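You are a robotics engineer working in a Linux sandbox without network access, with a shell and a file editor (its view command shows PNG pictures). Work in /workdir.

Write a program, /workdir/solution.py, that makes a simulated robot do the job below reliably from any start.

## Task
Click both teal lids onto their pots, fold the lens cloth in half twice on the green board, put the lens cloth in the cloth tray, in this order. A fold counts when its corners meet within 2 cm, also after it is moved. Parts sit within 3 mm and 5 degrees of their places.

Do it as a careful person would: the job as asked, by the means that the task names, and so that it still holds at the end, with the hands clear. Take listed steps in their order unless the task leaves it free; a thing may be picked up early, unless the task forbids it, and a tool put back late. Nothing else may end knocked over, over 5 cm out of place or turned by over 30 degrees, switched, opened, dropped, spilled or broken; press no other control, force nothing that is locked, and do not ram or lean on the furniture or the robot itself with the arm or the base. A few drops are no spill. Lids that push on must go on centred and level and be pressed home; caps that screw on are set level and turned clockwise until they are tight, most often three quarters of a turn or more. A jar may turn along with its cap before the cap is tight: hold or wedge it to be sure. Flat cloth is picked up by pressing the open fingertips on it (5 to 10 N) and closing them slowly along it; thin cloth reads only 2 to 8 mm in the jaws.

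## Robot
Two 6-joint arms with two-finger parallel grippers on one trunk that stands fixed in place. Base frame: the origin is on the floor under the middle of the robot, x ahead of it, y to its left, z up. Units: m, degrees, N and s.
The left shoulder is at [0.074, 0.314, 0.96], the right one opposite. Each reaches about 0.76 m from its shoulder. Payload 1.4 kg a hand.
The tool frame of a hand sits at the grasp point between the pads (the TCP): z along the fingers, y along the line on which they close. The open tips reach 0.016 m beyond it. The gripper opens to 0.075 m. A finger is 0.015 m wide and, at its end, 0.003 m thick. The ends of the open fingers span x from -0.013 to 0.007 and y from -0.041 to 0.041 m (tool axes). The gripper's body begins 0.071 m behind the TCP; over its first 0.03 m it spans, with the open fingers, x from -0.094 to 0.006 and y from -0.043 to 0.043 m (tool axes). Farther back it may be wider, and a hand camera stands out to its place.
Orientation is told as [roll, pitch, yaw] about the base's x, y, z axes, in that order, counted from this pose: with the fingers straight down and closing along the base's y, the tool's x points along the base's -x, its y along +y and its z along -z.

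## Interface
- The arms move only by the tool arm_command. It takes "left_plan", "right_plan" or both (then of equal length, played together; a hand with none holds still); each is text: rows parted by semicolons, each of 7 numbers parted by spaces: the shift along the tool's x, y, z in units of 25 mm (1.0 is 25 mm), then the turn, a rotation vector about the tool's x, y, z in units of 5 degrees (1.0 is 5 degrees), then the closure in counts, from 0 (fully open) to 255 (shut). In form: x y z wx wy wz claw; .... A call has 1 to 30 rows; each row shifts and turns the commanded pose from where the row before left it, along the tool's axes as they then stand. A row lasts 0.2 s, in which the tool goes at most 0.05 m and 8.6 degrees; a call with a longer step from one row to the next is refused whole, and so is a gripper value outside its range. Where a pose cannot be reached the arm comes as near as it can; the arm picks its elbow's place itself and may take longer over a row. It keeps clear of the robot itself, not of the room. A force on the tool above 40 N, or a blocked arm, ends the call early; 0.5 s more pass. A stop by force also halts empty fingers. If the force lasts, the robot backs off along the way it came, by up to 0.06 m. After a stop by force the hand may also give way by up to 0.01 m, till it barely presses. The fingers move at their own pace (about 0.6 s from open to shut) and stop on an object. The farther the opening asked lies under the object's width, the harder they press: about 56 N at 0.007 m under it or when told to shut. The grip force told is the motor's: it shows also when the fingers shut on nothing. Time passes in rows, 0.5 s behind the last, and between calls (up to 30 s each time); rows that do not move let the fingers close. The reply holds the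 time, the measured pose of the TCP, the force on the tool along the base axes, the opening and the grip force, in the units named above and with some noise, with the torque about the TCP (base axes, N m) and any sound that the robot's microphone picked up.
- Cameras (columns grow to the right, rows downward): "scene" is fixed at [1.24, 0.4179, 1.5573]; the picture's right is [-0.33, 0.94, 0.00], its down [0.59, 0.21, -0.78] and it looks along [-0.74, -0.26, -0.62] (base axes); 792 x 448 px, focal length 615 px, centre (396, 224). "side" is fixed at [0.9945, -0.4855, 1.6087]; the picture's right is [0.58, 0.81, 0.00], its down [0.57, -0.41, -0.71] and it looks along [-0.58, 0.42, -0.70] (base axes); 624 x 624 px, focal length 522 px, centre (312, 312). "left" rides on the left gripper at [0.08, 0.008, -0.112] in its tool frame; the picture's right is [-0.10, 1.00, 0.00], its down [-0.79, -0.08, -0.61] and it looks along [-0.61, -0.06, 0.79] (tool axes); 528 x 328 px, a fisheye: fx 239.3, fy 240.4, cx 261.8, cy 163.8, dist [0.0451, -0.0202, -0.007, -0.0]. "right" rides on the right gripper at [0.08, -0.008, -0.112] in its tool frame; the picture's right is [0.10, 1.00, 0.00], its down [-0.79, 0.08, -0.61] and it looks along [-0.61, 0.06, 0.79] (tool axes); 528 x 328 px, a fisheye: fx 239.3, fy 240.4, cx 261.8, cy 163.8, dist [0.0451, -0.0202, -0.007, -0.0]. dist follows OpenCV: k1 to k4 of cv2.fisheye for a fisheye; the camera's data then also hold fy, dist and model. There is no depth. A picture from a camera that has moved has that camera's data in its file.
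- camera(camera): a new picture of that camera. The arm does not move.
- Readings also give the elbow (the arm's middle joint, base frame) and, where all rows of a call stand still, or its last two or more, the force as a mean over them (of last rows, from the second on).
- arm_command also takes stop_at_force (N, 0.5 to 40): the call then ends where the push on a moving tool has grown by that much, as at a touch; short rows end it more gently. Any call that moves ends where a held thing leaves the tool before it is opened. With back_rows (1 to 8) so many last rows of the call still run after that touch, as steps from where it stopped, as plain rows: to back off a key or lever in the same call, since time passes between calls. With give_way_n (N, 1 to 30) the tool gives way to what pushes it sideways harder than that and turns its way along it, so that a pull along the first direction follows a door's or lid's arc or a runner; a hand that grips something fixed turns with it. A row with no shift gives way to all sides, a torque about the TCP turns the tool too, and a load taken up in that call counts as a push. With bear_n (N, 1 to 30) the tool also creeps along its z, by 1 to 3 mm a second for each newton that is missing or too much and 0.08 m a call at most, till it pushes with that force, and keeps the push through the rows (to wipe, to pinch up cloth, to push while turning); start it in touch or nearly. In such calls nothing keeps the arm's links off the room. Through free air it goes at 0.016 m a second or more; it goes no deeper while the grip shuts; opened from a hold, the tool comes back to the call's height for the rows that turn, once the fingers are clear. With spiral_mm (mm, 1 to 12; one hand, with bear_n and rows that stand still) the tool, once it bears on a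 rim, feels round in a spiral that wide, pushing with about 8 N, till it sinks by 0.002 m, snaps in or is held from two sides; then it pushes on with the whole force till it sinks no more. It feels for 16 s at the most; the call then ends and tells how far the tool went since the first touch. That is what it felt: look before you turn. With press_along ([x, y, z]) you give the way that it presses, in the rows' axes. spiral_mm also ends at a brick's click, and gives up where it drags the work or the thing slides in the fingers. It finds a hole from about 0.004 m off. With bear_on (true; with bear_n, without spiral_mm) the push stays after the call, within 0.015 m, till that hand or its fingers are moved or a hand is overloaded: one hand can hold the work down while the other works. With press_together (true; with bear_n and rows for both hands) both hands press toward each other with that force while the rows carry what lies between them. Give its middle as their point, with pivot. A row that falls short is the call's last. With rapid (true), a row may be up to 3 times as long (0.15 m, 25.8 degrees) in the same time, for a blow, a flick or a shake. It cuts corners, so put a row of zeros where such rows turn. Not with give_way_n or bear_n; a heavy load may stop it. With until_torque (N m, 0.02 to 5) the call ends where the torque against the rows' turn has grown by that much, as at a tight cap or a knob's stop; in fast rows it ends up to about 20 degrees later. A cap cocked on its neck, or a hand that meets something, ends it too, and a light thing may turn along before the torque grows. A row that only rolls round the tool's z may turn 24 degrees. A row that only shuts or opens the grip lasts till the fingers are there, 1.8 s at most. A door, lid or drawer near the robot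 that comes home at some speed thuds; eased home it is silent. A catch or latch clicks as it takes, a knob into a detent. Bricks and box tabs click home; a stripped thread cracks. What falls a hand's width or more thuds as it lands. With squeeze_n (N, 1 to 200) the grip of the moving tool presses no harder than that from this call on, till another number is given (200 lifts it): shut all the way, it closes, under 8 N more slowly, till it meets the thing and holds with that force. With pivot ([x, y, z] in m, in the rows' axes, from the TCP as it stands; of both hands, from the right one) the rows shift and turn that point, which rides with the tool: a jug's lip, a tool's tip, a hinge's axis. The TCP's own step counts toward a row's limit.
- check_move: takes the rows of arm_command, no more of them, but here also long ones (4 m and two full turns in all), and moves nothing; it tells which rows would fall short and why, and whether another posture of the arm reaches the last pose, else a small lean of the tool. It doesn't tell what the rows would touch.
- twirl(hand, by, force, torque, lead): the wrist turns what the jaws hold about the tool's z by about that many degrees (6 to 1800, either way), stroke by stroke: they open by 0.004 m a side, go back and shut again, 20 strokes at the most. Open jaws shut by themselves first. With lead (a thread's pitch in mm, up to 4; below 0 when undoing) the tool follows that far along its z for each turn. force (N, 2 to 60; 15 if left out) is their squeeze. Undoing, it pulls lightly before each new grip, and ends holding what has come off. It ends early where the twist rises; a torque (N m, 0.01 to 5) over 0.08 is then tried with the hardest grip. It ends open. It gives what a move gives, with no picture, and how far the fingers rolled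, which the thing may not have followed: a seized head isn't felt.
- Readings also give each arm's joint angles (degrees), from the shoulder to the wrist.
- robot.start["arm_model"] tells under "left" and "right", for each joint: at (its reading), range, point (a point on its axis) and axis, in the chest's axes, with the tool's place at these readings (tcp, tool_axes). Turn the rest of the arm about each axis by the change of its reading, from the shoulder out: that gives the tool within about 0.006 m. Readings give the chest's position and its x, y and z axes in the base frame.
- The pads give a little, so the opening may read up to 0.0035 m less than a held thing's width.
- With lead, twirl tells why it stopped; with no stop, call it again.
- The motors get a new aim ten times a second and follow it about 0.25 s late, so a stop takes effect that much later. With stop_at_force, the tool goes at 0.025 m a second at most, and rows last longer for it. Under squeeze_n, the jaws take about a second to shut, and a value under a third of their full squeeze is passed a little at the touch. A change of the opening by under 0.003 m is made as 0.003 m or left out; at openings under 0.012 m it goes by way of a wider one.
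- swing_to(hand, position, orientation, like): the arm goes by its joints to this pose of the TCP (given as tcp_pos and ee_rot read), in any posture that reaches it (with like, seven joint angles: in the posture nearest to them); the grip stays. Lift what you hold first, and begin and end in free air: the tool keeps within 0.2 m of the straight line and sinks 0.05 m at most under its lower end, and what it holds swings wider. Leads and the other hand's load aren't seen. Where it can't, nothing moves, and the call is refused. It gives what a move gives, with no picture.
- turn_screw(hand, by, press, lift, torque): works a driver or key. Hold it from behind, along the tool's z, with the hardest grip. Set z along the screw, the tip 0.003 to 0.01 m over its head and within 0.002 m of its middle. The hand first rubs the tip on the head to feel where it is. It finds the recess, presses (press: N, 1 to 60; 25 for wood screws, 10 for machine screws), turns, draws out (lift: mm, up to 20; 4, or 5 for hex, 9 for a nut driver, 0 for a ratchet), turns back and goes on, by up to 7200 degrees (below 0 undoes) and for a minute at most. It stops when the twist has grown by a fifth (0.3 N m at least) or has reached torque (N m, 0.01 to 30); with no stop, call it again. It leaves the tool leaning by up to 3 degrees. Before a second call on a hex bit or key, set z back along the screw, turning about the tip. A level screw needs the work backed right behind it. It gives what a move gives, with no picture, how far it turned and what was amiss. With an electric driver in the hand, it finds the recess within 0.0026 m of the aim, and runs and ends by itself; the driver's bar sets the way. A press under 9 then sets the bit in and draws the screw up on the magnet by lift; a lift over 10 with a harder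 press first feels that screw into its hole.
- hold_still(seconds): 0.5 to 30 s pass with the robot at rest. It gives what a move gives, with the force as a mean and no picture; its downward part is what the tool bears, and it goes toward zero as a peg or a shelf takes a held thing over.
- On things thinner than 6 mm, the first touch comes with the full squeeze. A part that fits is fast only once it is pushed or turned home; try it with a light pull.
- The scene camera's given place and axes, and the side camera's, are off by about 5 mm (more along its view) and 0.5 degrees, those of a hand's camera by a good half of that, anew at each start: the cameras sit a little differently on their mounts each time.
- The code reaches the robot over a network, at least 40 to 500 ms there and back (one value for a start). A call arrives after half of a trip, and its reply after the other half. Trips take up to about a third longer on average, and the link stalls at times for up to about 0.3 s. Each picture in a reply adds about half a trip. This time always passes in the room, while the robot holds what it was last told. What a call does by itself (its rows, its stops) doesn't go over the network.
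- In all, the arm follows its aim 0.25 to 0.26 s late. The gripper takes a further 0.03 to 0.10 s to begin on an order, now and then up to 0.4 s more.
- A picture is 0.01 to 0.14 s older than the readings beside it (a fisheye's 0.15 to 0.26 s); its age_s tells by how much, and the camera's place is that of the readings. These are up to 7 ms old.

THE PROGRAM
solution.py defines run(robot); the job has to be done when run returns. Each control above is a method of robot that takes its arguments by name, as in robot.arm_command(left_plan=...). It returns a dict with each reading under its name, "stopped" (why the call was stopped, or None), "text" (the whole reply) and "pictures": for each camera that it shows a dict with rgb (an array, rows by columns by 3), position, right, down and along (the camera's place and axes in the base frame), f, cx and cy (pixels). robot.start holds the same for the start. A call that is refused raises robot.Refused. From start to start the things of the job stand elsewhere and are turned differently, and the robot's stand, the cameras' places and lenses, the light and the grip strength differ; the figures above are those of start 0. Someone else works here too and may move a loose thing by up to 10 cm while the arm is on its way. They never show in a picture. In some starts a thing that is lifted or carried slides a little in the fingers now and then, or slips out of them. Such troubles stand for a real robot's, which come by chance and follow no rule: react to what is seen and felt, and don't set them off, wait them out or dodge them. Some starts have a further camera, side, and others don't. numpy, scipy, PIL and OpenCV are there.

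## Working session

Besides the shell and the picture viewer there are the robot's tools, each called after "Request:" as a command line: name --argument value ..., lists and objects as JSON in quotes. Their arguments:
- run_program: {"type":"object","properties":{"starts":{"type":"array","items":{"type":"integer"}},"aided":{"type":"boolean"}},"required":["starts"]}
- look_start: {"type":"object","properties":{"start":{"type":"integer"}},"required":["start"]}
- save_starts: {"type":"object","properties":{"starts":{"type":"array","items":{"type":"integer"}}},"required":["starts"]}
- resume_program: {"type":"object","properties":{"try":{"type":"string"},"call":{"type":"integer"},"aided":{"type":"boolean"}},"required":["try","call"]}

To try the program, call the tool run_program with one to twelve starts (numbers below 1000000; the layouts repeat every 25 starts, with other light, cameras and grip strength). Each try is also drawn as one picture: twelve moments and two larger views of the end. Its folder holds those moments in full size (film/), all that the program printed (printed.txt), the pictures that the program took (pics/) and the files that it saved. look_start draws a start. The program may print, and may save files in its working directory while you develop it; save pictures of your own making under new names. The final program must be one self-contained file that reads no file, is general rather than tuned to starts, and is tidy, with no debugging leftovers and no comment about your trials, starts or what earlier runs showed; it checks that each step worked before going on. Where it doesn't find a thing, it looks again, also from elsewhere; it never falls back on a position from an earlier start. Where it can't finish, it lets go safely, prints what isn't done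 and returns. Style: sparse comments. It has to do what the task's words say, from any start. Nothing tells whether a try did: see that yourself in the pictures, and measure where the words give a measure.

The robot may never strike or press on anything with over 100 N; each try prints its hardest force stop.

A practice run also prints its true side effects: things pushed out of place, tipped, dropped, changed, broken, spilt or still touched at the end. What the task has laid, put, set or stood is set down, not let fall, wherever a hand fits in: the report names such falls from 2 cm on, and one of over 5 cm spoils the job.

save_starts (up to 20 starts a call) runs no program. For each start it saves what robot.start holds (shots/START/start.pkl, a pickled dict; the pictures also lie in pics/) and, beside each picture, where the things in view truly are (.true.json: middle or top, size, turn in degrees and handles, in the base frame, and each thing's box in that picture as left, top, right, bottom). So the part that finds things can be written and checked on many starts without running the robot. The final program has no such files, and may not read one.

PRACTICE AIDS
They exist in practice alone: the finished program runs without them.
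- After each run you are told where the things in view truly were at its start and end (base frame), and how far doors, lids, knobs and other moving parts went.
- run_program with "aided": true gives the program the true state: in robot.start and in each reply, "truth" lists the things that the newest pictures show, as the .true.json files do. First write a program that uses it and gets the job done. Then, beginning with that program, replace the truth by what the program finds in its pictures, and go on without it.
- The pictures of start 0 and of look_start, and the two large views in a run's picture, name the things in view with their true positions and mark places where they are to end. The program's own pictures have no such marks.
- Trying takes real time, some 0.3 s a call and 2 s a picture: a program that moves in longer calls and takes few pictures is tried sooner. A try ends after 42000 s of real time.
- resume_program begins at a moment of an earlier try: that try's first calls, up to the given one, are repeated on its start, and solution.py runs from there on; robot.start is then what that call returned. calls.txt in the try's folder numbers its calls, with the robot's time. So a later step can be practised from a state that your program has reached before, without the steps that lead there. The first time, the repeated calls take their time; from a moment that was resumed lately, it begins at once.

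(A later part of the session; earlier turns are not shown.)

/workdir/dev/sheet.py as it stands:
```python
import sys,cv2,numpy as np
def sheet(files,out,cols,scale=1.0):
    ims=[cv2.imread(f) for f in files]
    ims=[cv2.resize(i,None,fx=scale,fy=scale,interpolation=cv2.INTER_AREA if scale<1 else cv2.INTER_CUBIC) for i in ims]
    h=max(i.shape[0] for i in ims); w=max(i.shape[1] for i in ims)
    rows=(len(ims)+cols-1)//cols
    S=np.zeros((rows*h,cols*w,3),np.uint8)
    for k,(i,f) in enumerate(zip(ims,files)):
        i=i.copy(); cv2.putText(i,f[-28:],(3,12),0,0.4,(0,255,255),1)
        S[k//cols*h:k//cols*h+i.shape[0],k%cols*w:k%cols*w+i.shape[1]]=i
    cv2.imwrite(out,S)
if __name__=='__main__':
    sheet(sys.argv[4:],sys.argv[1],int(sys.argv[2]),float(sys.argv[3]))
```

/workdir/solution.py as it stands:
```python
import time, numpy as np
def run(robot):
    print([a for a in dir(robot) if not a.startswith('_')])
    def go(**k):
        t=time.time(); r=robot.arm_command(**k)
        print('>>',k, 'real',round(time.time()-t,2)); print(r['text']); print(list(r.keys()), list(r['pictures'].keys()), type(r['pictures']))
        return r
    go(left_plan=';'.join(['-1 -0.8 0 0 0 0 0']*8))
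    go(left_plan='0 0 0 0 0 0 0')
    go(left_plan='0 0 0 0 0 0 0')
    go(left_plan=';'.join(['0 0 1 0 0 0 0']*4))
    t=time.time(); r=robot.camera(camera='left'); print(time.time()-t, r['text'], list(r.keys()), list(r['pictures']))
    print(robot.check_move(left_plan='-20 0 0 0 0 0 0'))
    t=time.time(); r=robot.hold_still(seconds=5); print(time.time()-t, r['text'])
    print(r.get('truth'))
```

View /workdir/runs/003_start0/film.png

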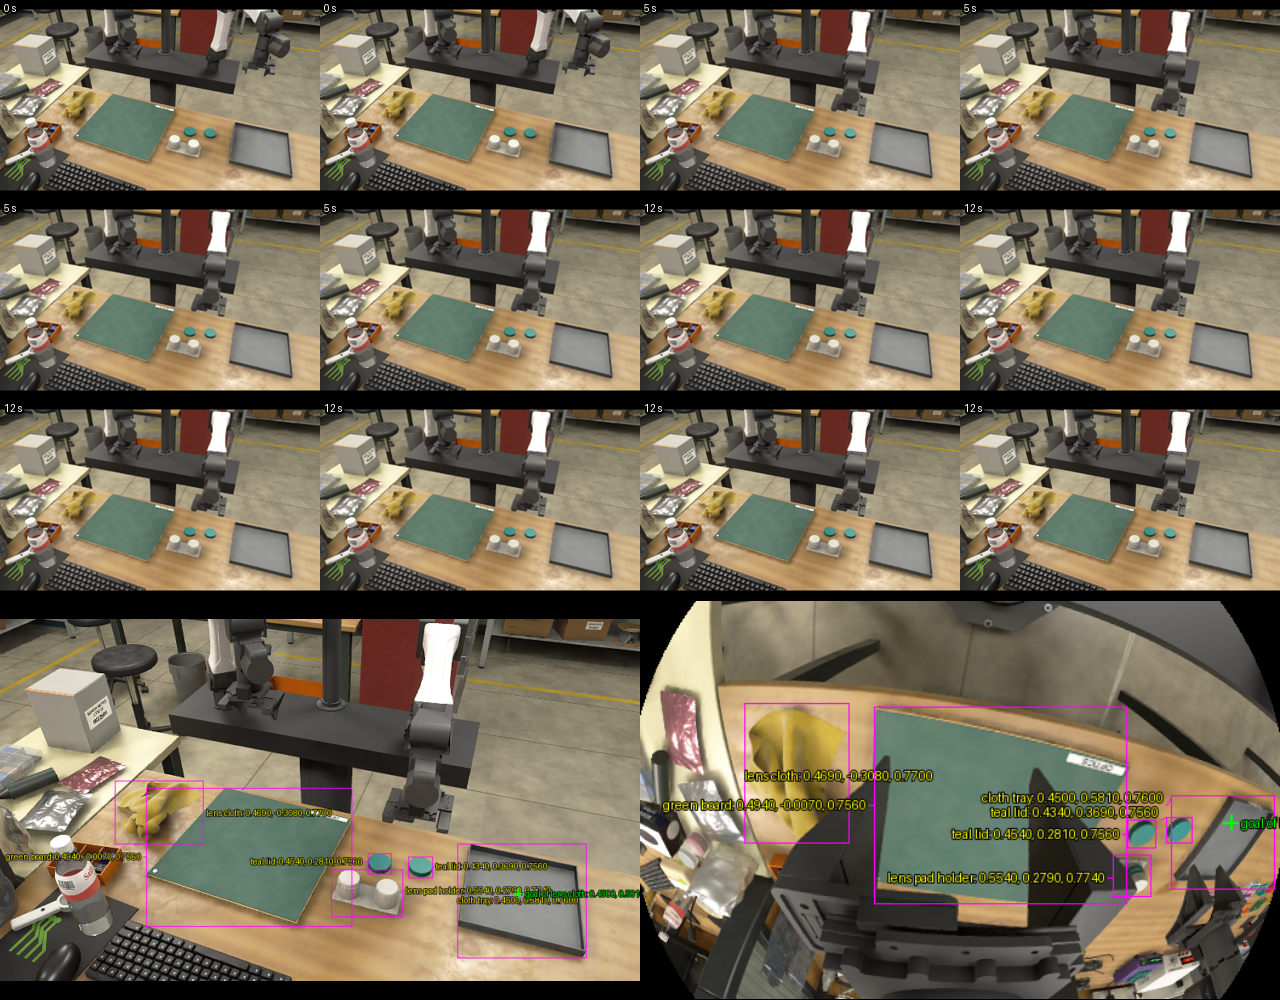

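View /workdir/runs/003_start0/pics/006_left.png

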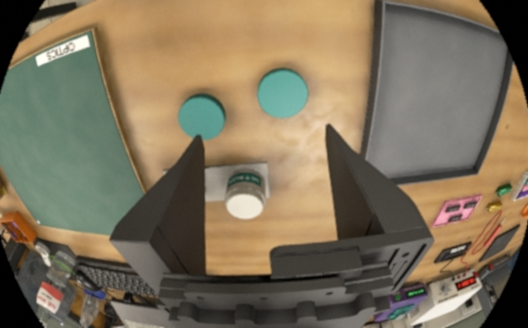

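```bash
mkdir -p /workdir/dev/src; cd /workdir/dev; cat > src/base0.py <<'E'
import numpy as np, cv2, json, time
from scipy.spatial.transform import Rotation as Rot
HANDS=('left','right')
DOWN=np.diag([-1.,1.,-1.])
UP=np.array([0,0,1.])
def vec(*a): return np.array(a,float)
def unit(v):
    v=np.asarray(v,float); return v/(np.linalg.norm(v)+1e-12)
def rotv(v): return Rot.from_rotvec(v).as_matrix()
def logr(R): return Rot.from_matrix(R).as_rotvec()
def rz(d): return rotv([0,0,np.radians(d)])
def ry(d): return rotv([0,np.radians(d),0])
def rx(d): return rotv([np.radians(d),0,0])
def rpy(a): return Rot.from_euler('xyz',a,degrees=True).as_matrix()@DOWN
BASE={'left':vec(.06,.3,.96),'right':vec(.06,-.3,.96)}
def ik(hand,p,R):
    w=p-0.044*R[:,0]-0.1667*R[:,2]-BASE[hand]
    h=np.arctan2(w[1],w[0]); c,s=np.cos(h),np.sin(h)
    rad,lat=vec(c,s,0),vec(-s,c,0)
    z=R[:,2]
    pitch=np.arctan2(z@rad,z[2])%(2*np.pi)
    side=np.arcsin(np.clip(z@lat,-1,1))
    r=w@rad-0.02-0.074*np.sin(pitch); u=w[2]-0.074*np.cos(pitch)
    d=np.hypot(r,u); a,b=0.264,0.2522
    bend=np.arccos(np.clip((d*d-a*a-b*b)/(2*a*b),-1,1))
    q2=np.arctan2(r,u)-np.arctan2(b*np.sin(bend),a+b*np.cos(bend))
    ax6=rad*-np.cos(pitch)+UP*np.sin(pitch)
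    roll=np.arctan2(R[:,1]@ax6,-R[:,0]@ax6)
    q=np.degrees([h,q2,bend,pitch-q2-bend,side,roll]); q[2]+=13.77; q[3]-=13.77
    return q,a+b-d
def margin(hand,p,R):
    q,slack=ik(hand,p,R)
    return min(slack*1000-4,118-q[1],175-q[2],88-abs(q[3]),88-abs(q[4]),118-abs(q[5]))
def heading(hand,p): 
    d=np.asarray(p)[:2]-BASE[hand][:2]; return np.degrees(np.arctan2(d[1],d[0]))
def aim(yaw,tilt=0,roll=0): return rz(yaw)@ry(-tilt)@rx(roll)@DOWN
class Bot:
    def __init__(s,robot):
        s.robot=robot; s.last=robot.start; s.grip={h:0 if robot.start[h+'_width']>.07 else 255 for h in HANDS}; s.n=0
        s.truth=robot.start.get('truth')
        s.log=open('log.jsonl','w')
    def pose(s,h): return np.array(s.last[h+'_tcp_pos'],float),rpy(s.last[h+'_ee_rot'])
    def note(s,r,**k):
        s.n+=1
        if r.get('truth'): s.truth=r['truth']
        d={a:b for a,b in r.items() if a not in('pictures','text')}; d['n']=s.n; d['args']=k
        s.log.write(json.dumps(d,default=lambda o:np.asarray(o).tolist())+'\n'); s.log.flush()
    def thing(s,name): return [t for t in s.truth if t['name']==name and 'centre' in t]
    def call(s,plans,**opt):
        k={h+'_plan':';'.join(' '.join('%.4f'%v for v in row[:6])+' %d'%round(row[6]) for row in rows) for h,rows in plans.items()}
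        r=s.robot.arm_command(**k,**opt); s.last=r; s.note(r,**opt)
        for h,rows in plans.items(): s.grip[h]=rows[-1][6]
        if r['stopped']: print('   stopped:',r['stopped'])
        return r
    def follow(s,paths,**opt):
        rows={}
        for h,path in paths.items():
            p,R=s.pose(h); rows[h]=[]
            for P,Q,g in path:
                rows[h].append([*(R.T@(P-p)/.025),*(np.degrees(logr(R.T@Q))/5),s.grip[h] if g is None else g]); p,R=P,Q
        n=len(next(iter(rows.values())))
        for i in range(0,n,30):
            r=s.call({h:v[i:i+30] for h,v in rows.items()},**opt)
            if r['stopped']: break
        return r
    def move(s,goals,step=.04,turn=8,**opt):
        goals={h:(g if isinstance(g,list) else [g]) for h,g in goals.items()}
        paths={h:[] for h in goals}; at={h:s.pose(h) for h in goals}; gr=dict(s.grip)
        for k in range(len(next(iter(goals.values())))):
            n=1
            for h in goals:
                P,Q=goals[h][k][:2]; p,R=at[h]
                n=max(n,int(np.ceil(np.linalg.norm(P-p)/step)),int(np.ceil(np.degrees(np.linalg.norm(logr(R.T@Q)))/turn)))
            for h in goals:
                P,Q=goals[h][k][:2]; p,R=at[h]; w=logr(R.T@Q); g=goals[h][k][2] if len(goals[h][k])>2 else gr[h]
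                paths[h]+=[(p+(P-p)*i/n,R@rotv(w*i/n),g) for i in range(1,n+1)]; at[h]=(P,Q); gr[h]=g
        return s.follow(paths,**opt)
    def look(s,cam):
        r=s.robot.camera(camera=cam); s.note(r,camera=cam); return r['pictures'][cam]
    def show(s,h,t=''):
        L=s.last; print(s.n,t,h,L[h+'_tcp_pos'],L[h+'_ee_rot'],'F',L[h+'_force'],'w',L[h+'_width'],L[h+'_finger_force'],'t',L['time'])
E
cat > build.sh <<'E'
#!/bin/bash
cd /workdir/dev/src; cat "$@" > /workdir/solution.py; python3 -m py_compile /workdir/solution.py && echo built
E
chmod +x build.sh
cat > src/e_cal.py <<'E'
def run(robot):
    import os; print(os.getcwd(), os.listdir('.'))
    b=Bot(robot); rng=np.random.default_rng(1)
    c=np.array(b.thing('green board')[0]['centre'])
    for h in ('right','left'):
        home=b.pose(h); k=0
        while k<22:
            p=c+vec(rng.uniform(-.12,.12),rng.uniform(-.2,.2),rng.uniform(.1,.3))
            R=rz(heading(h,p))@ry(-rng.uniform(0,45))@rx(rng.uniform(-20,20))@rz(rng.uniform(-80,80))@DOWN
            p0,R0=b.pose(h)
            if min(margin(h,p0+(p-p0)*t,R0@rotv(t*logr(R0.T@R))) for t in np.linspace(0.1,1,10))<3: continue
            cam=p+R@vec(.08,0,-.112); al=R@vec(-.61,0,.79)
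            if unit(c-cam)@al<0.85: continue
            b.move({h:(p,R)}); b.call({h:[[0]*7]}); b.show(h); print('   ik',np.round(ik(h,*b.pose(h))[0],1),b.last[h+'_joint angles'],np.round((b.pose(h)[0]-p)*1000,1),np.round(np.degrees(logr(b.pose(h)[1]@R.T)),1))
            b.look(h); k+=1
        p=vec(.3,.4 if h=='left' else -.42,.98)
        b.move({h:(p,aim(heading(h,p),20))})
E
./build.sh base0.py e_cal.py
```

```text
built
```

Request:
run_program --starts '[0,25,5]' --aided true

```text
start 0: the program ran to its end; ended at 163 s after 134 calls; force stops 0; side effects: none; picture: runs/004_start0/film.png
truly, at the start (base frame, m): lens pad holder middle [0.554, 0.279, 0.774], turned -89.0 degrees; teal lid middle [0.434, 0.369, 0.756], turned -79.0 degrees; teal lid middle [0.454, 0.281, 0.756], turned -73.0 degrees; lens cloth middle [0.469, -0.308, 0.77], its own corners [[0.567, -0.278, 0.751], [0.519, -0.367, 0.751], [0.489, -0.356, 0.781], [0.36, -0.224, 0.751]], 30% lying open; green board top [0.494, -0.007, 0.762], turned -92.0 degrees; cloth tray top [0.45, 0.581, 0.754], turned -89.0 degrees; green board middle [0.494, -0.007, 0.756], turned -92.0 degrees; cloth tray middle [0.45, 0.581, 0.76], turned -89.0 degrees
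truly, at the end (base frame, m): lens pad holder middle [0.554, 0.279, 0.774], turned -89.0 degrees; teal lid middle [0.434, 0.369, 0.756], turned -79.0 degrees; teal lid middle [0.454, 0.281, 0.756], turned -73.0 degrees; lens cloth middle [0.469, -0.308, 0.77], its own corners [[0.567, -0.278, 0.751], [0.519, -0.367, 0.751], [0.489, -0.356, 0.781], [0.36, -0.224, 0.751]], 30% lying open; green board top [0.494, -0.007, 0.762], turned -92.0 degrees; cloth tray top [0.45, 0.581, 0.754], turned -89.0 degrees; antistatic bag middle [0.38, -0.56, 0.761], turned -100.0 degrees; cloth tray middle [0.45, 0.581, 0.76], turned -89.0 degrees; grey instrument box middle [0.215, -0.725, 0.845], turned -86.0 degrees; antistatic bag middle [0.55, -0.535, 0.77], turned -78.0 degrees; stubby power driver middle [0.493, -0.675, 0.772], turned -28.0 degrees; capacitor middle [0.664, -0.379, 0.77], turned -82.0 degrees; terminal block middle [0.657, -0.338, 0.76], turned -82.0 degrees; relay middle [0.649, -0.296, 0.765], turned -82.0 degrees; stuffed shielding bag middle [0.682, -0.526, 0.828], turned -100.0 degrees; open parts tray middle [0.675, -0.335, 0.767], turned -82.0 degrees
.1
   ik [-22.4  37.   70.1  73.2 -14.7 -38.1] [22.4, 36.9, 0.0, 70.3, 73.0, 75.3, 38.1] [-0.7 -0.8  3.8] [-0.2 -0.7 -0.8]
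102  left [0.3769, -0.0025, 0.9968] [-27.4, -21.1, 26.1] F [0.6, -0.5, 0.8] w 0.0751 0.0 t 127.8
   ik [-41.3  10.8  94.6  41.2   6.8 -60.1] [41.3, 10.8, 0.0, 94.6, 41.1, 96.8, 60.2] [ 1.6 -0.1 -4.5] [0.3 0.9 0.5]
105  left [0.4239, 0.0506, 0.9136] [8.4, -7.8, -112.3] F [0.2, 0.9, 0.8] w 0.0751 0.0 t 133.1
   ik [-37.9  31.7  78.6  59.5  -5.2  73.3] [37.9, 31.8, 0.0, 78.6, 59.4, 84.8, -73.3] [ 1.8 -1.6  4.5] [-1.1 -0.6  0.5]
108  left [0.5066, 0.0632, 0.9161] [31.5, -21.9, -92.8] F [0.9, -0.2, -0.5] w 0.0751 0.1 t 135.9
   ik [-31.5  26.1  94.8  21.4  -1.6  54.5] [31.5, 26.1, 0.0, 94.7, 21.4, 88.4, -54.5] [-1.8 -1.5 -3.8] [ 1.1  0.8 -1.1]
111  left [0.4664, 0.1481, 0.9244] [9.9, -19.3, -50.1] F [-1.5, 0.4, 0.2] w 0.0751 0.1 t 138.9
   ik [-23.1  25.2  86.9  46.4   0.3  25.4] [23.1, 25.2, 0.0, 86.8, 46.4, 90.3, -25.4] [-0.5  2.7  1.6] [-0.2 -0.7  0.6]
114  left [0.4826, 0.033, 0.8763] [10.5, -19.1, -6.8] F [-1.0, 1.1, -0.2] w 0.0751 0.1 t 141.9
   ik [-36.   54.9  47.4  66.   18.4 -29.1] [36.0, 55.0, 0.0, 47.4, 66.0, 108.4, 29.0] [-0.5 -0.4  0.6] [-0.5  0.2 -0.1]
117  left [0.4328, 0.0459, 0.9588] [4.1, -27.3, -66.3] F [1.5, -0.3, 0.4] w 0.0751 0.1 t 145.2
   ik [-32.9  24.5  80.8  49.3 -11.1  29.9] [33.0, 24.6, 0.0, 80.8, 49.3, 78.9, -29.8] [ 1.6 -2.5 -2.6] [ 0.5 -0.5  0.6]
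120  left [0.4483, 0.0386, 0.9095] [22.4, -14.8, -69.2] F [-0.7, -0.4, -0.2] w 0.0751 0.1 t 147.6
   ik [-41.   32.   82.3  42.2  13.   28. ] [41.0, 32.1, 0.0, 82.3, 42.2, 103.0, -27.9] [-3.2  2.9  3.1] [-0.2  0.5 -0.6]
123  left [0.4704, 0.1508, 0.8593] [17.4, -0.4, -72.4] F [-0.5, -0.2, 0.0] w 0.0751 0.1 t 150.2
   ik [-28.6  35.7  87.4  44.4  12.2  45.1] [28.6, 35.8, 0.0, 87.3, 44.4, 102.2, -45.1] [ 1.3 -2.7  0.2] [-0.2 -0.6  0.3]
126  left [0.4605, 0.1346, 0.9208] [15.3, 10.1, -87.1] F [0.4, 1.1, -0.2] w 0.0751 0.0 t 152.6
   ik [-33.6  35.5  75.1  62.7  17.   55.9] [33.5, 35.5, 0.0, 75.2, 62.5, 107.1, -55.9] [-0.2  2.  -4.1] [0.1 1.  0.4]
129  left [0.4306, 0.1534, 0.9133] [26.8, -36.9, -72.3] F [-0.4, -0.9, 0.2] w 0.0751 0.0 t 155.7
   ik [-22.6   1.9 128.2   5.8  -6.7  37.9] [22.6, 2.0, 0.0, 128.2, 5.8, 83.2, -37.9] [ 0.5 -1.2  1.4] [ 0.9 -0.3 -0.4]
132  left [0.4574, -0.011, 0.9003] [-7.0, -18.8, 33.4] F [-0.4, 1.0, 0.6] w 0.0751 0.1 t 160.0
   ik [-38.6  47.   56.1  64.1  15.5 -69.1] [38.6, 47.1, 0.0, 55.9, 64.1, 105.5, 69.1] [2.7 1.9 4.3] [-0.6 -0.8 -0.1]

start 25: the program ran to its end; ended at 156 s after 134 calls; force stops 0; side effects: none; picture: runs/004_start25/film.png
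truly, at the start (base frame, m): lens pad holder middle [0.554, 0.278, 0.774], turned -89.0 degrees; teal lid middle [0.434, 0.369, 0.756], turned -79.0 degrees; teal lid middle [0.454, 0.28, 0.756], turned -73.0 degrees; lens cloth middle [0.469, -0.308, 0.77], its own corners [[0.567, -0.278, 0.751], [0.519, -0.368, 0.751], [0.489, -0.356, 0.781], [0.36, -0.224, 0.751]], 30% lying open; green board top [0.494, -0.007, 0.762], turned -92.0 degrees; cloth tray top [0.45, 0.581, 0.754], turned -89.0 degrees; green board middle [0.494, -0.007, 0.756], turned -92.0 degrees; cloth tray middle [0.45, 0.581, 0.76], turned -89.0 degrees
truly, at the end (base frame, m): lens pad holder middle [0.554, 0.278, 0.774], turned -89.0 degrees; teal lid middle [0.434, 0.369, 0.756], turned -79.0 degrees; teal lid middle [0.454, 0.28, 0.756], turned -73.0 degrees; lens cloth middle [0.469, -0.308, 0.77], its own corners [[0.567, -0.278, 0.751], [0.519, -0.368, 0.751], [0.489, -0.356, 0.781], [0.36, -0.224, 0.751]], 30% lying open; green board top [0.494, -0.007, 0.762], turned -92.0 degrees; cloth tray top [0.45, 0.581, 0.754], turned -89.0 degrees; antistatic bag middle [0.38, -0.56, 0.761], turned -100.0 degrees; cloth tray middle [0.45, 0.581, 0.76], turned -89.0 degrees; grey instrument box middle [0.215, -0.725, 0.845], turned -86.0 degrees; antistatic bag middle [0.55, -0.535, 0.77], turned -78.0 degrees; stubby power driver middle [0.493, -0.675, 0.772], turned -28.0 degrees; capacitor middle [0.664, -0.379, 0.77], turned -82.0 degrees; terminal block middle [0.657, -0.338, 0.76], turned -82.0 degrees; relay middle [0.649, -0.296, 0.765], turned -82.0 degrees; stuffed shielding bag middle [0.682, -0.526, 0.828], turned -100.0 degrees; open parts tray middle [0.675, -0.335, 0.767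], turned -82.0 degrees
w 0.075 0.2 t 120.0
   ik [-22.4  37.3  70.   73.3 -14.6 -37.8] [22.4, 37.3, 0.0, 70.1, 73.2, 75.4, 37.8] [-1.2 -0.5  1.9] [-0.  -0.4 -1.2]
102  left [0.3764, -0.0021, 0.9988] [-27.4, -21.3, 25.8] F [0.7, 0.2, 0.2] w 0.075 0.0 t 122.6
   ik [-41.3  10.6  94.4  41.5   6.8 -59.8] [41.3, 10.5, 0.0, 94.5, 41.3, 96.8, 59.8] [ 1.1  0.3 -2.5] [0.4 0.7 0.2]
105  left [0.4233, 0.0511, 0.9126] [8.3, -7.6, -112.0] F [-0.3, -0.6, -0.1] w 0.075 0.2 t 127.8
   ik [-38.   31.8  78.8  59.4  -4.9  73. ] [38.0, 31.8, 0.0, 78.8, 59.4, 85.0, -73.0] [ 1.2 -1.1  3.5] [-0.9 -0.6  0.8]
108  left [0.5068, 0.0633, 0.9159] [31.8, -22.3, -92.9] F [0.6, -2.0, 0.8] w 0.075 0.0 t 130.4
   ik [-31.4  25.8  95.4  20.6  -1.9  54.5] [31.4, 25.9, 0.0, 95.3, 20.7, 88.1, -54.5] [-1.6 -1.4 -4. ] [ 0.7  0.5 -1.1]
111  left [0.4672, 0.1458, 0.9264] [10.0, -19.2, -50.5] F [-0.9, 0.2, -0.8] w 0.075 0.1 t 133.3
   ik [-23.4  25.5  86.   47.    0.4  25.5] [23.3, 25.5, 0.0, 86.0, 46.9, 90.3, -25.5] [0.3 0.4 3.6] [-0.1 -0.7  0.2]
114  left [0.4849, 0.0345, 0.8755] [10.4, -19.2, -6.3] F [-1.6, 2.0, 0.3] w 0.075 0.1 t 136.1
   ik [-35.7  55.2  47.1  66.   18.4 -29.2] [35.7, 55.2, 0.0, 47.2, 65.9, 108.4, 29.2] [ 1.8  1.1 -0.2] [-0.6  0.2  0.4]
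117  left [0.4318, 0.0456, 0.9581] [3.5, -26.9, -66.3] F [1.3, -0.8, -0.6] w 0.075 0.0 t 139.3
   ik [-32.9  25.   80.1  50.2 -11.4  30. ] [32.9, 25.0, 0.0, 80.1, 50.1, 78.6, -30.0] [ 0.6 -2.8 -3.3] [0.6 0.1 0.3]
120  left [0.4505, 0.0379, 0.9115] [22.7, -15.2, -69.3] F [0.3, 0.5, 0.4] w 0.075 0.1 t 141.5
   ik [-40.9  32.   82.1  42.   13.   28.1] [40.9, 32.0, 0.0, 82.1, 41.9, 103.0, -28.1] [-1.   2.2  5.1] [-0.4  0.1 -0.6]
123  left [0.4698, 0.1517, 0.8605] [17.4, -0.3, -72.3] F [0.2, -0.3, 0.1] w 0.075 0.0 t 143.9
   ik [-28.6  35.5  87.4  44.6  12.3  45. ] [28.6, 35.5, 0.0, 87.4, 44.6, 102.3, -45.0] [ 0.7 -1.8  1.4] [-0.1 -0.6  0.4]
126  left [0.4583, 0.1344, 0.9196] [15.3, 10.1, -87.2] F [-0.2, 0.1, 0.2] w 0.075 0.0 t 146.1
   ik [-33.8  35.1  76.1  62.2  17.   55.8] [33.7, 35.2, 0.0, 76.1, 62.1, 107.1, -55.8] [-2.4  1.8 -5.3] [0.1 1.  0.3]
129  left [0.4312, 0.1533, 0.9128] [26.7, -36.9, -72.3] F [0.2, 0.5, 0.2] w 0.075 0.0 t 149.1
   ik [-22.6   2.1 128.1   5.8  -6.8  37.9] [22.6, 2.2, 0.0, 128.0, 5.8, 83.3, -37.9] [ 1.1 -1.3  0.9] [ 0.9 -0.2 -0.5]
132  left [0.4561, -0.0111, 0.9007] [-6.7, -18.7, 33.3] F [-1.4, 1.0, -0.3] w 0.075 0.2 t 153.1
   ik [-38.7  47.1  55.7  64.6  15.5 -69.2] [38.7, 47.2, 0.0, 55.6, 64.7, 105.5, 69.2] [1.4 1.8 4.7] [-0.4 -0.6 -0.1]

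start 5: the program ran to its end; ended at 160 s after 134 calls; force stops 0; side effects: none; picture: runs/004_start5/film.png
truly, at the start (base frame, m): lens pad holder middle [0.48, 0.22, 0.774], turned -97.0 degrees; teal lid middle [0.392, 0.256, 0.756], turned -82.0 degrees; teal lid middle [0.376, 0.174, 0.756], turned -92.0 degrees; lens cloth middle [0.427, -0.42, 0.769], its own corners [[0.541, -0.418, 0.751], [0.458, -0.487, 0.752], [0.46, -0.465, 0.792], [0.368, -0.289, 0.751]], 26% lying open; green board top [0.454, -0.082, 0.762], turned -85.0 degrees; cloth tray top [0.419, 0.457, 0.754], turned -72.0 degrees; green board middle [0.454, -0.082, 0.756], turned -85.0 degrees; cloth tray middle [0.419, 0.457, 0.76], turned -72.0 degrees; memory chip middle [0.604, 0.594, 0.757], turned -90.0 degrees; relay middle [0.599, -0.396, 0.765], turned -82.0 degrees; microchip middle [0.604, 0.646, 0.757], turned -90.0 degrees
truly, at the end (base frame, m): lens pad holder middle [0.48, 0.22, 0.774], turned -97.0 degrees; teal lid middle [0.392, 0.256, 0.756], turned -82.0 degrees; teal lid middle [0.376, 0.174, 0.756], turned -92.0 degrees; lens cloth middle [0.427, -0.42, 0.769], its own corners [[0.541, -0.418, 0.751], [0.458, -0.487, 0.752], [0.46, -0.465, 0.792], [0.368, -0.289, 0.751]], 26% lying open; green board top [0.454, -0.082, 0.762], turned -85.0 degrees; cloth tray top [0.419, 0.457, 0.754], turned -72.0 degrees; cloth tray middle [0.419, 0.457, 0.76], turned -72.0 degrees; antistatic bag middle [0.33, -0.66, 0.761], turned -100.0 degrees; antistatic bag middle [0.5, -0.635, 0.77], turned -78.0 degrees; relay middle [0.599, -0.396, 0.765], turned -82.0 degrees; terminal block middle [0.607, -0.438, 0.76], turned -82.0 degrees;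 capacitor middle [0.614, -0.479, 0.77], turned -82.0 degrees; open parts tray middle [0.625, -0.435, 0.767], turned -82.0 degrees; relay middle [0.635, -0.391, 0.765], turned -82.0 degrees; terminal block middle [0.639, -0.433, 0.76], turned -82.0 degrees; capacitor middle [0.647, -0.474, 0.77], turned -82.0 degrees
5 0.0 t 113.9
   ik [-29.4  53.4  57.2  70.7 -18.9 -48.1] [29.4, 53.5, 0.0, 57.2, 70.6, 71.1, 48.0] [-1.   0.1  3.6] [-0.8 -0.1  0.3]
102  left [0.3698, 0.1064, 0.9076] [42.0, 3.4, -100.9] F [0.2, -0.5, -0.1] w 0.075 0.0 t 119.1
   ik [-49.5   3.9 131.8  10.6  26.8  61. ] [49.4, 4.0, 0.0, 131.7, 10.5, 116.9, -61.1] [ 0.6 -1.  -1.5] [0.5 0.6 0.1]
105  left [0.3598, 0.012, 0.9277] [-11.0, 8.9, 3.1] F [-0.7, -0.6, 0.0] w 0.075 0.1 t 123.8
   ik [-34.5  41.1  63.3  75.9 -14.1 -38.5] [34.6, 41.1, 0.0, 63.2, 75.9, 75.9, 38.5] [-0.  -0.1  3.5] [ 0.1 -0.9 -0.9]
108  left [0.3364, -0.0776, 0.9977] [-27.7, -20.7, 16.1] F [1.2, -0.7, 0.0] w 0.075 0.1 t 126.5
   ik [-51.4  17.3  86.2  42.9   6.4 -60.4] [51.4, 17.4, 0.0, 86.2, 42.9, 96.4, 60.4] [ 1.1 -0.2 -3.6] [0.1 1.1 0.5]
111  left [0.3839, -0.0232, 0.9135] [8.4, -7.1, -123.1] F [-0.3, 0.4, -0.1] w 0.075 0.1 t 131.6
   ik [-48.6  35.9  72.   62.1  -4.5  73.6] [48.5, 36.0, 0.0, 71.9, 62.1, 85.4, -73.7] [ 1.8 -0.4  4.4] [-0.6 -0.8  0.4]
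114  left [0.3423, 0.0252, 0.9014] [-13.4, -5.6, 36.0] F [0.2, -0.2, -0.4] w 0.075 0.0 t 137.2
   ik [-38.8  18.1 102.2  45.2   1.8 -73.9] [38.8, 18.1, 0.0, 102.3, 45.2, 91.7, 74.0] [-1.  -0.1 -2.6] [ 0.6  0.5 -0.7]
117  left [0.4693, -0.0092, 0.9248] [33.1, -23.3, -101.4] F [-0.1, -0.1, 0.3] w 0.075 0.1 t 142.4
   ik [-40.6  26.   93.9  20.5  -1.3  53.3] [40.6, 26.0, 0.0, 93.9, 20.4, 88.7, -53.3] [0.9 1.1 4.9] [-0.5 -0.6  0.5]
120  left [0.4263, 0.0702, 0.9194] [9.7, -18.2, -62.2] F [0.2, 0.6, -0.9] w 0.075 0.1 t 145.0
   ik [-34.8  25.9  86.7  46.8   0.5  25.9] [34.8, 25.9, 0.0, 86.8, 46.7, 90.5, -25.9] [-0.6 -0.2 -3.4] [ 0.5  0.  -0.4]
123  left [0.4434, -0.0397, 0.8781] [10.6, -19.0, -16.3] F [-1.5, 1.7, 0.0] w 0.075 0.1 t 147.8
   ik [-45.2  60.8  35.8  71.7  18.4 -28.8] [45.2, 60.9, 0.0, 35.8, 71.6, 108.4, 28.8] [0.3 1.9 2.4] [-0.3  0.4 -0. ]
126  left [0.3918, -0.0303, 0.9575] [3.6, -27.1, -76.4] F [0.2, -1.0, -0.6] w 0.075 0.0 t 151.3
   ik [-43.5  29.   74.3  51.6 -11.2  29.5] [43.5, 29.0, 0.0, 74.4, 51.5, 78.8, -29.5] [ 0.6 -3.7 -3.9] [ 0.5 -0.1  0.7]
129  left [0.4087, -0.0353, 0.9093] [22.4, -14.8, -79.4] F [-1.0, 1.8, -0.3] w 0.075 0.0 t 153.5
   ik [-50.7  35.6  76.7  44.1  12.7  28.5] [50.7, 35.6, 0.0, 76.7, 44.1, 102.8, -28.4] [-2.8  4.   2.9] [-0.1  0.6 -0.8]
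132  left [0.432, 0.074, 0.8613] [17.8, -0.7, -83.3] F [0.3, 0.1, 0.3] w 0.075 0.1 t 156.0
   ik [-40.   35.   88.1  44.   12.4  44.6] [40.0, 35.1, 0.0, 88.1, 43.9, 102.4, -44.6] [ 2.9 -4.5  2.2] [-0.6 -1.   0.6]
```

```bash
cd /workdir; ls runs/004_start0; head -1 runs/004_start0/printed.txt; python3 dev/sheet.py dev/s1.png 4 0.8 $(ls runs/004_start0/pics/*_right.png | sed -n 2,9p) $(ls runs/004_start0/pics/*_left.png | sed -n 2,9p)
```

```text
calls.txt
film
film.png
log.jsonl
pics
printed.txt
solution.py
/workdir/runs/004_start0 ['.link', 'solution.py', 'printed.txt', 'pics']
```

View /workdir/dev/s1.png

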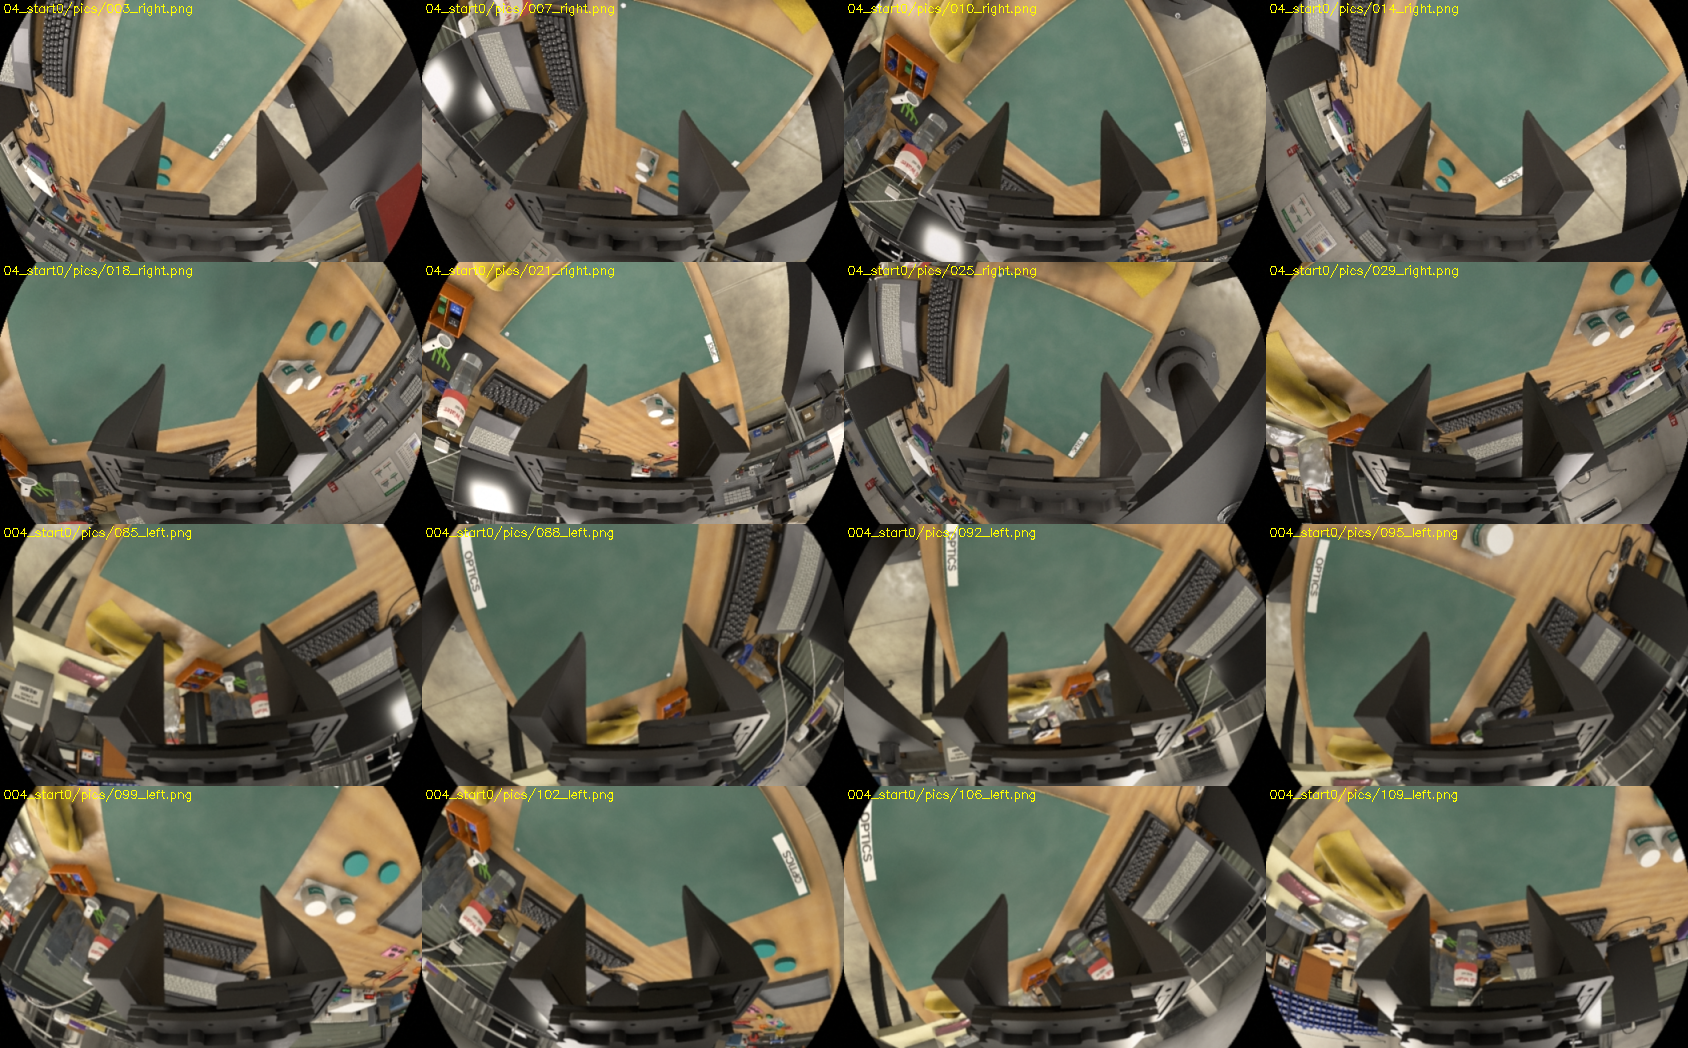

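```bash
cd /workdir/dev; cat > src/cam0.py <<'E'
from scipy.optimize import least_squares
from scipy import ndimage
class View:
    def __init__(s,pic):
        s.rgb=np.ascontiguousarray(pic['rgb']); s.p=np.array(pic['position'],float)
        u,_,v=np.linalg.svd(np.array([pic['right'],pic['down'],pic['along']],float).T); s.R=u@v
        s.f=vec(pic['f'],pic.get('fy',pic['f'])); s.c=vec(pic['cx'],pic['cy'])-PIXOFF
        s.fish=pic.get('model')=='fisheye'; s.k=np.array(pic.get('dist',[0,0,0,0]),float)
        s.h,s.w=s.rgb.shape[:2]
    def bend(s,t):
        q=t*t; return t*(1+q*(s.k[0]+q*(s.k[1]+q*(s.k[2]+q*s.k[3]))))
    def pix_cam(s,X):
        if s.fish:
            r=np.hypot(X[...,0],X[...,1])+1e-12
            return X[...,:2]*(s.bend(np.minimum(np.arctan2(r,X[...,2]),1.45))/r)[...,None]*s.f+s.c
        return X[...,:2]/np.maximum(X[...,2:],1e-3)*s.f+s.c
    def pix(s,P): return s.pix_cam((np.asarray(P,float)-s.p)@s.R)
    def ray_cam(s,uv):
        m=(np.asarray(uv,float)-s.c)/s.f
        if s.fish:
            d=np.linalg.norm(m,axis=-1)+1e-12; t=d.copy()
            for _ in range(8): t=t+(d-s.bend(t))
            return np.concatenate([m*(np.sin(t)/d)[...,None],np.cos(t)[...,None]],-1)
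        X=np.concatenate([m,np.ones_like(m[...,:1])],-1); return X/np.linalg.norm(X,axis=-1,keepdims=True)
    def ray(s,uv): return s.ray_cam(uv)@s.R.T
    def hit(s,uv,z):
        d=s.ray(uv); return s.p+d*((z-s.p[2])/np.minimum(d[...,2],-1e-3))[...,None]
PIXOFF=0.0
E
cat > dl.py <<'E'
import json,glob,os,pickle,sys
exec(open('/workdir/dev/src/base0.py').read()); exec(open('/workdir/dev/src/cam0.py').read())
np.set_printoptions(suppress=True,linewidth=200)
def loadpic(f):
    d=json.load(open(f[:-4]+'.json')); d['rgb']=cv2.imread(f)[...,::-1].copy(); return d
def runpics(run):
    log=[json.loads(l) for l in open(run+'/log.jsonl')]
    files=sorted(f for f in glob.glob(run+'/pics/*.png') if not os.path.basename(f).startswith('000'))
    out=[]; last=None; hist=[]
    for l in log:
        if 'camera' in l['args']: out.append((files[len(out)],l['args']['camera'],last,list(hist)))
        elif 'time' in l: last=l; hist.append(l)
    return out,log
E
cat > cal1.py <<'E'
exec(open('dl.py').read())
def edge_pts(v):
    f=cv2.GaussianBlur(v.rgb.astype(np.float32),(0,0),0.7)
    g=(f[...,1]-f[...,0])/(f.sum(2)+30)
    m=(g>0.035).astype(np.uint8)
    n,lab,st,_=cv2.connectedComponentsWithStats(m); k=1+st[1:,4].argmax(); m=(lab==k).astype(np.uint8)
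    c=max(cv2.findContours(m,cv2.RETR_EXTERNAL,cv2.CHAIN_APPROX_NONE)[0],key=len)[:,0].astype(float)
    t=np.roll(c,-4,0)-np.roll(c,4,0); t/=np.linalg.norm(t,axis=1,keepdims=True)+1e-9; nn=np.c_[-t[:,1],t[:,0]]
    s=np.arange(-4,4.01,.25)
    P=c[:,None]+s[None,:,None]*nn[:,None]
    d=f[...,1]-f[...,0]
    pr=ndimage.map_coordinates(d,[P[...,1],P[...,0]],order=1,mode='nearest')
    a,b=pr[:,:4].mean(1),pr[:,-4:].mean(1)
    ok=(a>8)&(b<-15)
    mid=(a+b)/2; i=(pr<mid[:,None]).argmax(1); i=np.clip(i,1,None); r=np.arange(len(c))
    fr=(pr[r,i-1]-mid)/(pr[r,i-1]-pr[r,i]+1e-9)
    return (c+nn*(s[i-1]+.25*fr)[:,None])[ok][::2]
def resid(v,rays,p,R,B):
    d=rays@R.T; t=(0.762-p[2])/np.minimum(d[:,2],-.05); X=p+d*t[:,None]
    q=((X-vec(B[0],B[1],0))@rz(B[2]))[:,:2]
    e=np.abs(q)-vec(.18,.17); k=e.argmax(1)
    return e.max(1)/t*240*np.sqrt(np.abs(d[:,2])),k*2+(q[np.arange(len(q)),k]>0)
res=[]
for run in sys.argv[1:]:
    pics,log=runpics('/workdir/runs/'+run)
    bt=[t for t in log[0]['truth'] if t['name']=='green board' and 'centre' in t][0]; B=(*bt['centre'][:2],bt['yaw'])
    for f,h,L,hist in pics:
        v=View(loadpic(f)); uv=edge_pts(v); rays=v.ray_cam(uv)
        fun=lambda x:np.r_[resid(v,rays,v.p+x[:3],rotv(x[3:])@v.R,B)[0],x[:3]/.03]
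        x=np.zeros(6)
        for sc in (8,2,.5): x=least_squares(fun,x,loss='cauchy',f_scale=sc,x_scale=[.01]*3+[.03]*3).x
        r,k=resid(v,rays,v.p+x[:3],rotv(x[3:])@v.R,B); good=np.abs(r)<1.5
        cnt=np.bincount(k[good],minlength=4)
        p,R=np.array(L[h+'_tcp_pos']),rpy(L[h+'_ee_rot'])
        dt=v.p+x[:3]+rotv(x[3:])@(p-v.p)-p
        hd=rz(ik(h,p,R)[0][0])
        res.append(dict(run=run,h=h,q=L[h+'_joint angles'],prev=hist[-3][h+'_joint angles'] if len(hist)>2 else None,p=p,R=R,cp=v.p,cR=v.R,x=x,cnt=cnt,rays=rays[good],B=B))
        if run==sys.argv[1]: print(h[0],np.round(ik(h,p,R)[0]),'tcp',np.round(dt@hd*1000,1),'rot',np.round(np.degrees(x[3:])@hd,1),cnt,round(np.median(np.abs(r)),2))
pickle.dump(res,open('cal.pkl','wb'))
E
python3 cal1.py 004_start0 004_start25 004_start5
```

```text
r [ 35.  23.  71.  73.  -2. -70.] tcp [ 1.2 -6.8  4. ] rot [-0.4  2.4  4.1] [50 41 57 64] 0.06
r [ 22.  14.  95.  35.   2. -64.] tcp [ 2.4 -6.8  0.5] rot [-1.7  2.3  3.7] [ 37 110  54  77] 0.05
r [32. 22. 93. 51. -8. -8.] tcp [ -4.3 -11.2   3.4] rot [-0.6  2.6  3.8] [37 71 74 51] 0.06
r [ 44.  14. 117.  12. -10. -68.] tcp [-1.4 -9.8 -0.9] rot [-2.1  3.1  3.5] [57 45 64 51] 0.08
r [27. 47. 69. 44. 22. 25.] tcp [ -3.8 -10.7  -1.1] rot [-1.   0.7  3.8] [86 77  0 68] 0.07
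r [ 25.  20.  84.  60.  13. -20.] tcp [-2.3 -9.6  2.3] rot [-0.7  1.1  3.9] [60 47 44 53] 0.07
r [ 42.   4. 105.  50. -19. -58.] tcp [-1.4 -8.9  3. ] rot [-1.   3.6  3.6] [39 95 40 74] 0.07
r [ 39.  21. 105.  20.  -8.  56.] tcp [-10.3  -9.7  -4.5] rot [-2.1  2.9  3.5] [64 69 14 71] 0.07
r [ 36.   8. 121.  28.  -5. -64.] tcp [-0.9 -7.4  1.3] rot [-1.1  2.5  4. ] [38 84 53 80] 0.09
r [ 35.  19. 109.  25. -10.  37.] tcp [ -8.6 -10.   -2.2] rot [-1.5  2.8  3.9] [64 79  0 61] 0.07
r [ 43.  61.  35.  67. -20.  69.] tcp [-9.6 -8.9 -2. ] rot [-0.8  3.9  3.7] [66 71  0 78] 0.07
r [ 32.   9. 111.  19.  -6.  74.] tcp [-8.7 -4.7 -6.9] rot [-2.7  2.8  3.3] [22 80 38 69] 0.07
r [ 31.   7. 120.  14.   0.  64.] tcp [-9.2 -6.5 -6.5] rot [-2.5  2.3  3.4] [43 65 34 74] 0.07
r [29. 17. 91. 48. -1. -6.] tcp [ -4.8 -11.    1.2] rot [-1.2  2.1  3.7] [57 44 39 69] 0.07
r [33. 21. 96. 35.  2. 68.] tcp [-9.5 -7.8 -3.3] rot [-1.9  2.1  3.5] [56 55 44 78] 0.07
r [ 42.  22.  90.  40.  -7. -23.] tcp [ -4.4 -12.    0.5] rot [-1.5  2.8  3.6] [70  0 55 68] 0.07
r [ 45.  25.  83.  56. -19. -62.] tcp [-0.4 -9.   2.8] rot [-0.7  3.5  3.7] [48 59 44 74] 0.07
r [ 37.  22.  93.  38. -10.  62.] tcp [-10.2  -6.   -3.3] rot [-1.8  3.   3.9] [55 65 14 82] 0.07
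r [12.  3. 95. 54. 23. 59.] tcp [-8.6 -5.4 -2. ] rot [-1.7  0.3  3.3] [34 52 28 53] 0.07
r [ 29.  20. 106.  29.   6.  53.] tcp [-8.4 -9.3 -2.1] rot [-1.6  1.8  3.5] [75 63 42 70] 0.07
r [ 37.   7. 115.  36. -10. -52.] tcp [-1.8 -9.7  2.2] rot [-1.   2.9  3.7] [ 45 123  48  74] 0.07
r [ 29.   6. 122.  18.  -3.  62.] tcp [-9.2 -7.  -5.4] rot [-2.1  2.5  3.6] [45 67 27 77] 0.07
l [-45.  42.  51.  68.   4.  -2.] tcp [ 2.2  2.3 -1.9] rot [1.  1.4 2.1] [27 77 31 72] 0.08
l [-38.  30.  86.  40.  13.  51.] tcp [-0.9  0.1 -3. ] rot [0.6 1.2 1.8] [10 49 56 84] 0.09
l [-29.  11. 110.  30.  -4.  44.] tcp [-2.2 -0.7 -2. ] rot [0.6 1.4 1.8] [42 46 55 59] 0.08
l [-31.  29.  83.  48.  20.  33.] tcp [-0.3  3.2 -0.2] rot [0.6 0.9 2. ] [122  35  71  73] 0.08
l [-33.  29.  72.  59.   2. -47.] tcp [ 3.   6.5 -1. ] rot [0.9 1.5 2.1] [70 57  0 84] 0.08
l [-39.  29.  93.  33.  11. -79.] tcp [ 1.6 10.3 -2.4] rot [0.6 1.4 2. ] [67 38 28 76] 0.08
l [-33.  21. 107.  15.  15.  40.] tcp [-0.3  0.8 -2.4] rot [0.2 1.1 1.7] [56 33 67 81] 0.08
l [-41.  29.  80.  46.   4. -21.] tcp [ 2.1  5.1 -1.9] rot [0.8 1.4 2. ] [63 68 12 79] 0.1
l [-19.  52.  61.  69. -18. -48.] tcp [ 4.1  5.2 -3.1] rot [1.2 1.5 1.5] [65 75  1 47] 0.08
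l [-36.   5. 131.  10.  27.  61.] tcp [-2.3  2.4 -2.4] rot [0.3 0.8 1.9] [111   7   2  74] 0.09
l [-22.  37.  70.  73. -15. -38.] tcp [ 2.   3.6 -1.2] rot [1.2 1.4 1.5] [67 90 89 39] 0.09
l [-41.  11.  95.  41.   7. -60.] tcp [ 2.5  6.5 -1.5] rot [0.5 1.5 1.9] [56 39  0 61] 0.09
l [-38.  32.  79.  59.  -5.  73.] tcp [-3.5  1.7 -1.7] rot [1.  1.6 2. ] [ 8 62 51 67] 0.09
l [-31.  26.  95.  21.  -2.  55.] tcp [-0.8  1.3 -3.2] rot [0.  1.7 1.7] [ 0 41 57 71] 0.08
l [-23.  25.  87.  46.   0.  25.] tcp [-0.3  0.3  0.5] rot [0.6 1.3 1.8] [62 45 63 63] 0.08
l [-36.  55.  47.  66.  18. -29.] tcp [ 3.4  8.1 -1.2] rot [0.8 1.1 2. ] [67 60  0 68] 0.08
l [-33.  25.  81.  49. -11.  30.] tcp [-0.6 -0.  -0.6] rot [0.7 1.8 1.8] [ 3 81 55 65] 0.1
l [-41.  32.  82.  42.  13.  28.] tcp [ 0.2  3.4 -1.7] rot [0.6 1.3 1.9] [ 8 55 95 82] 0.08
l [-29.  36.  87.  44.  12.  45.] tcp [-0.5  0.8 -1.5] rot [0.8 1.1 1.8] [153  17  64  31] 0.09
l [-34.  35.  75.  63.  17.  56.] tcp [-0.7  3.3 -0.7] rot [0.8 1.4 1.9] [125   0  10  42] 0.07
l [-23.   2. 128.   6.  -7.  38.] tcp [-1.4 -0.2 -1.7] rot [-0.   1.5  1.8] [41 56 50 56] 0.09
l [-39.  47.  56.  64.  15. -69.] tcp [ 2.5 10.3 -1.4] rot [0.9 1.3 2. ] [72 50  0 91] 0.08
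```

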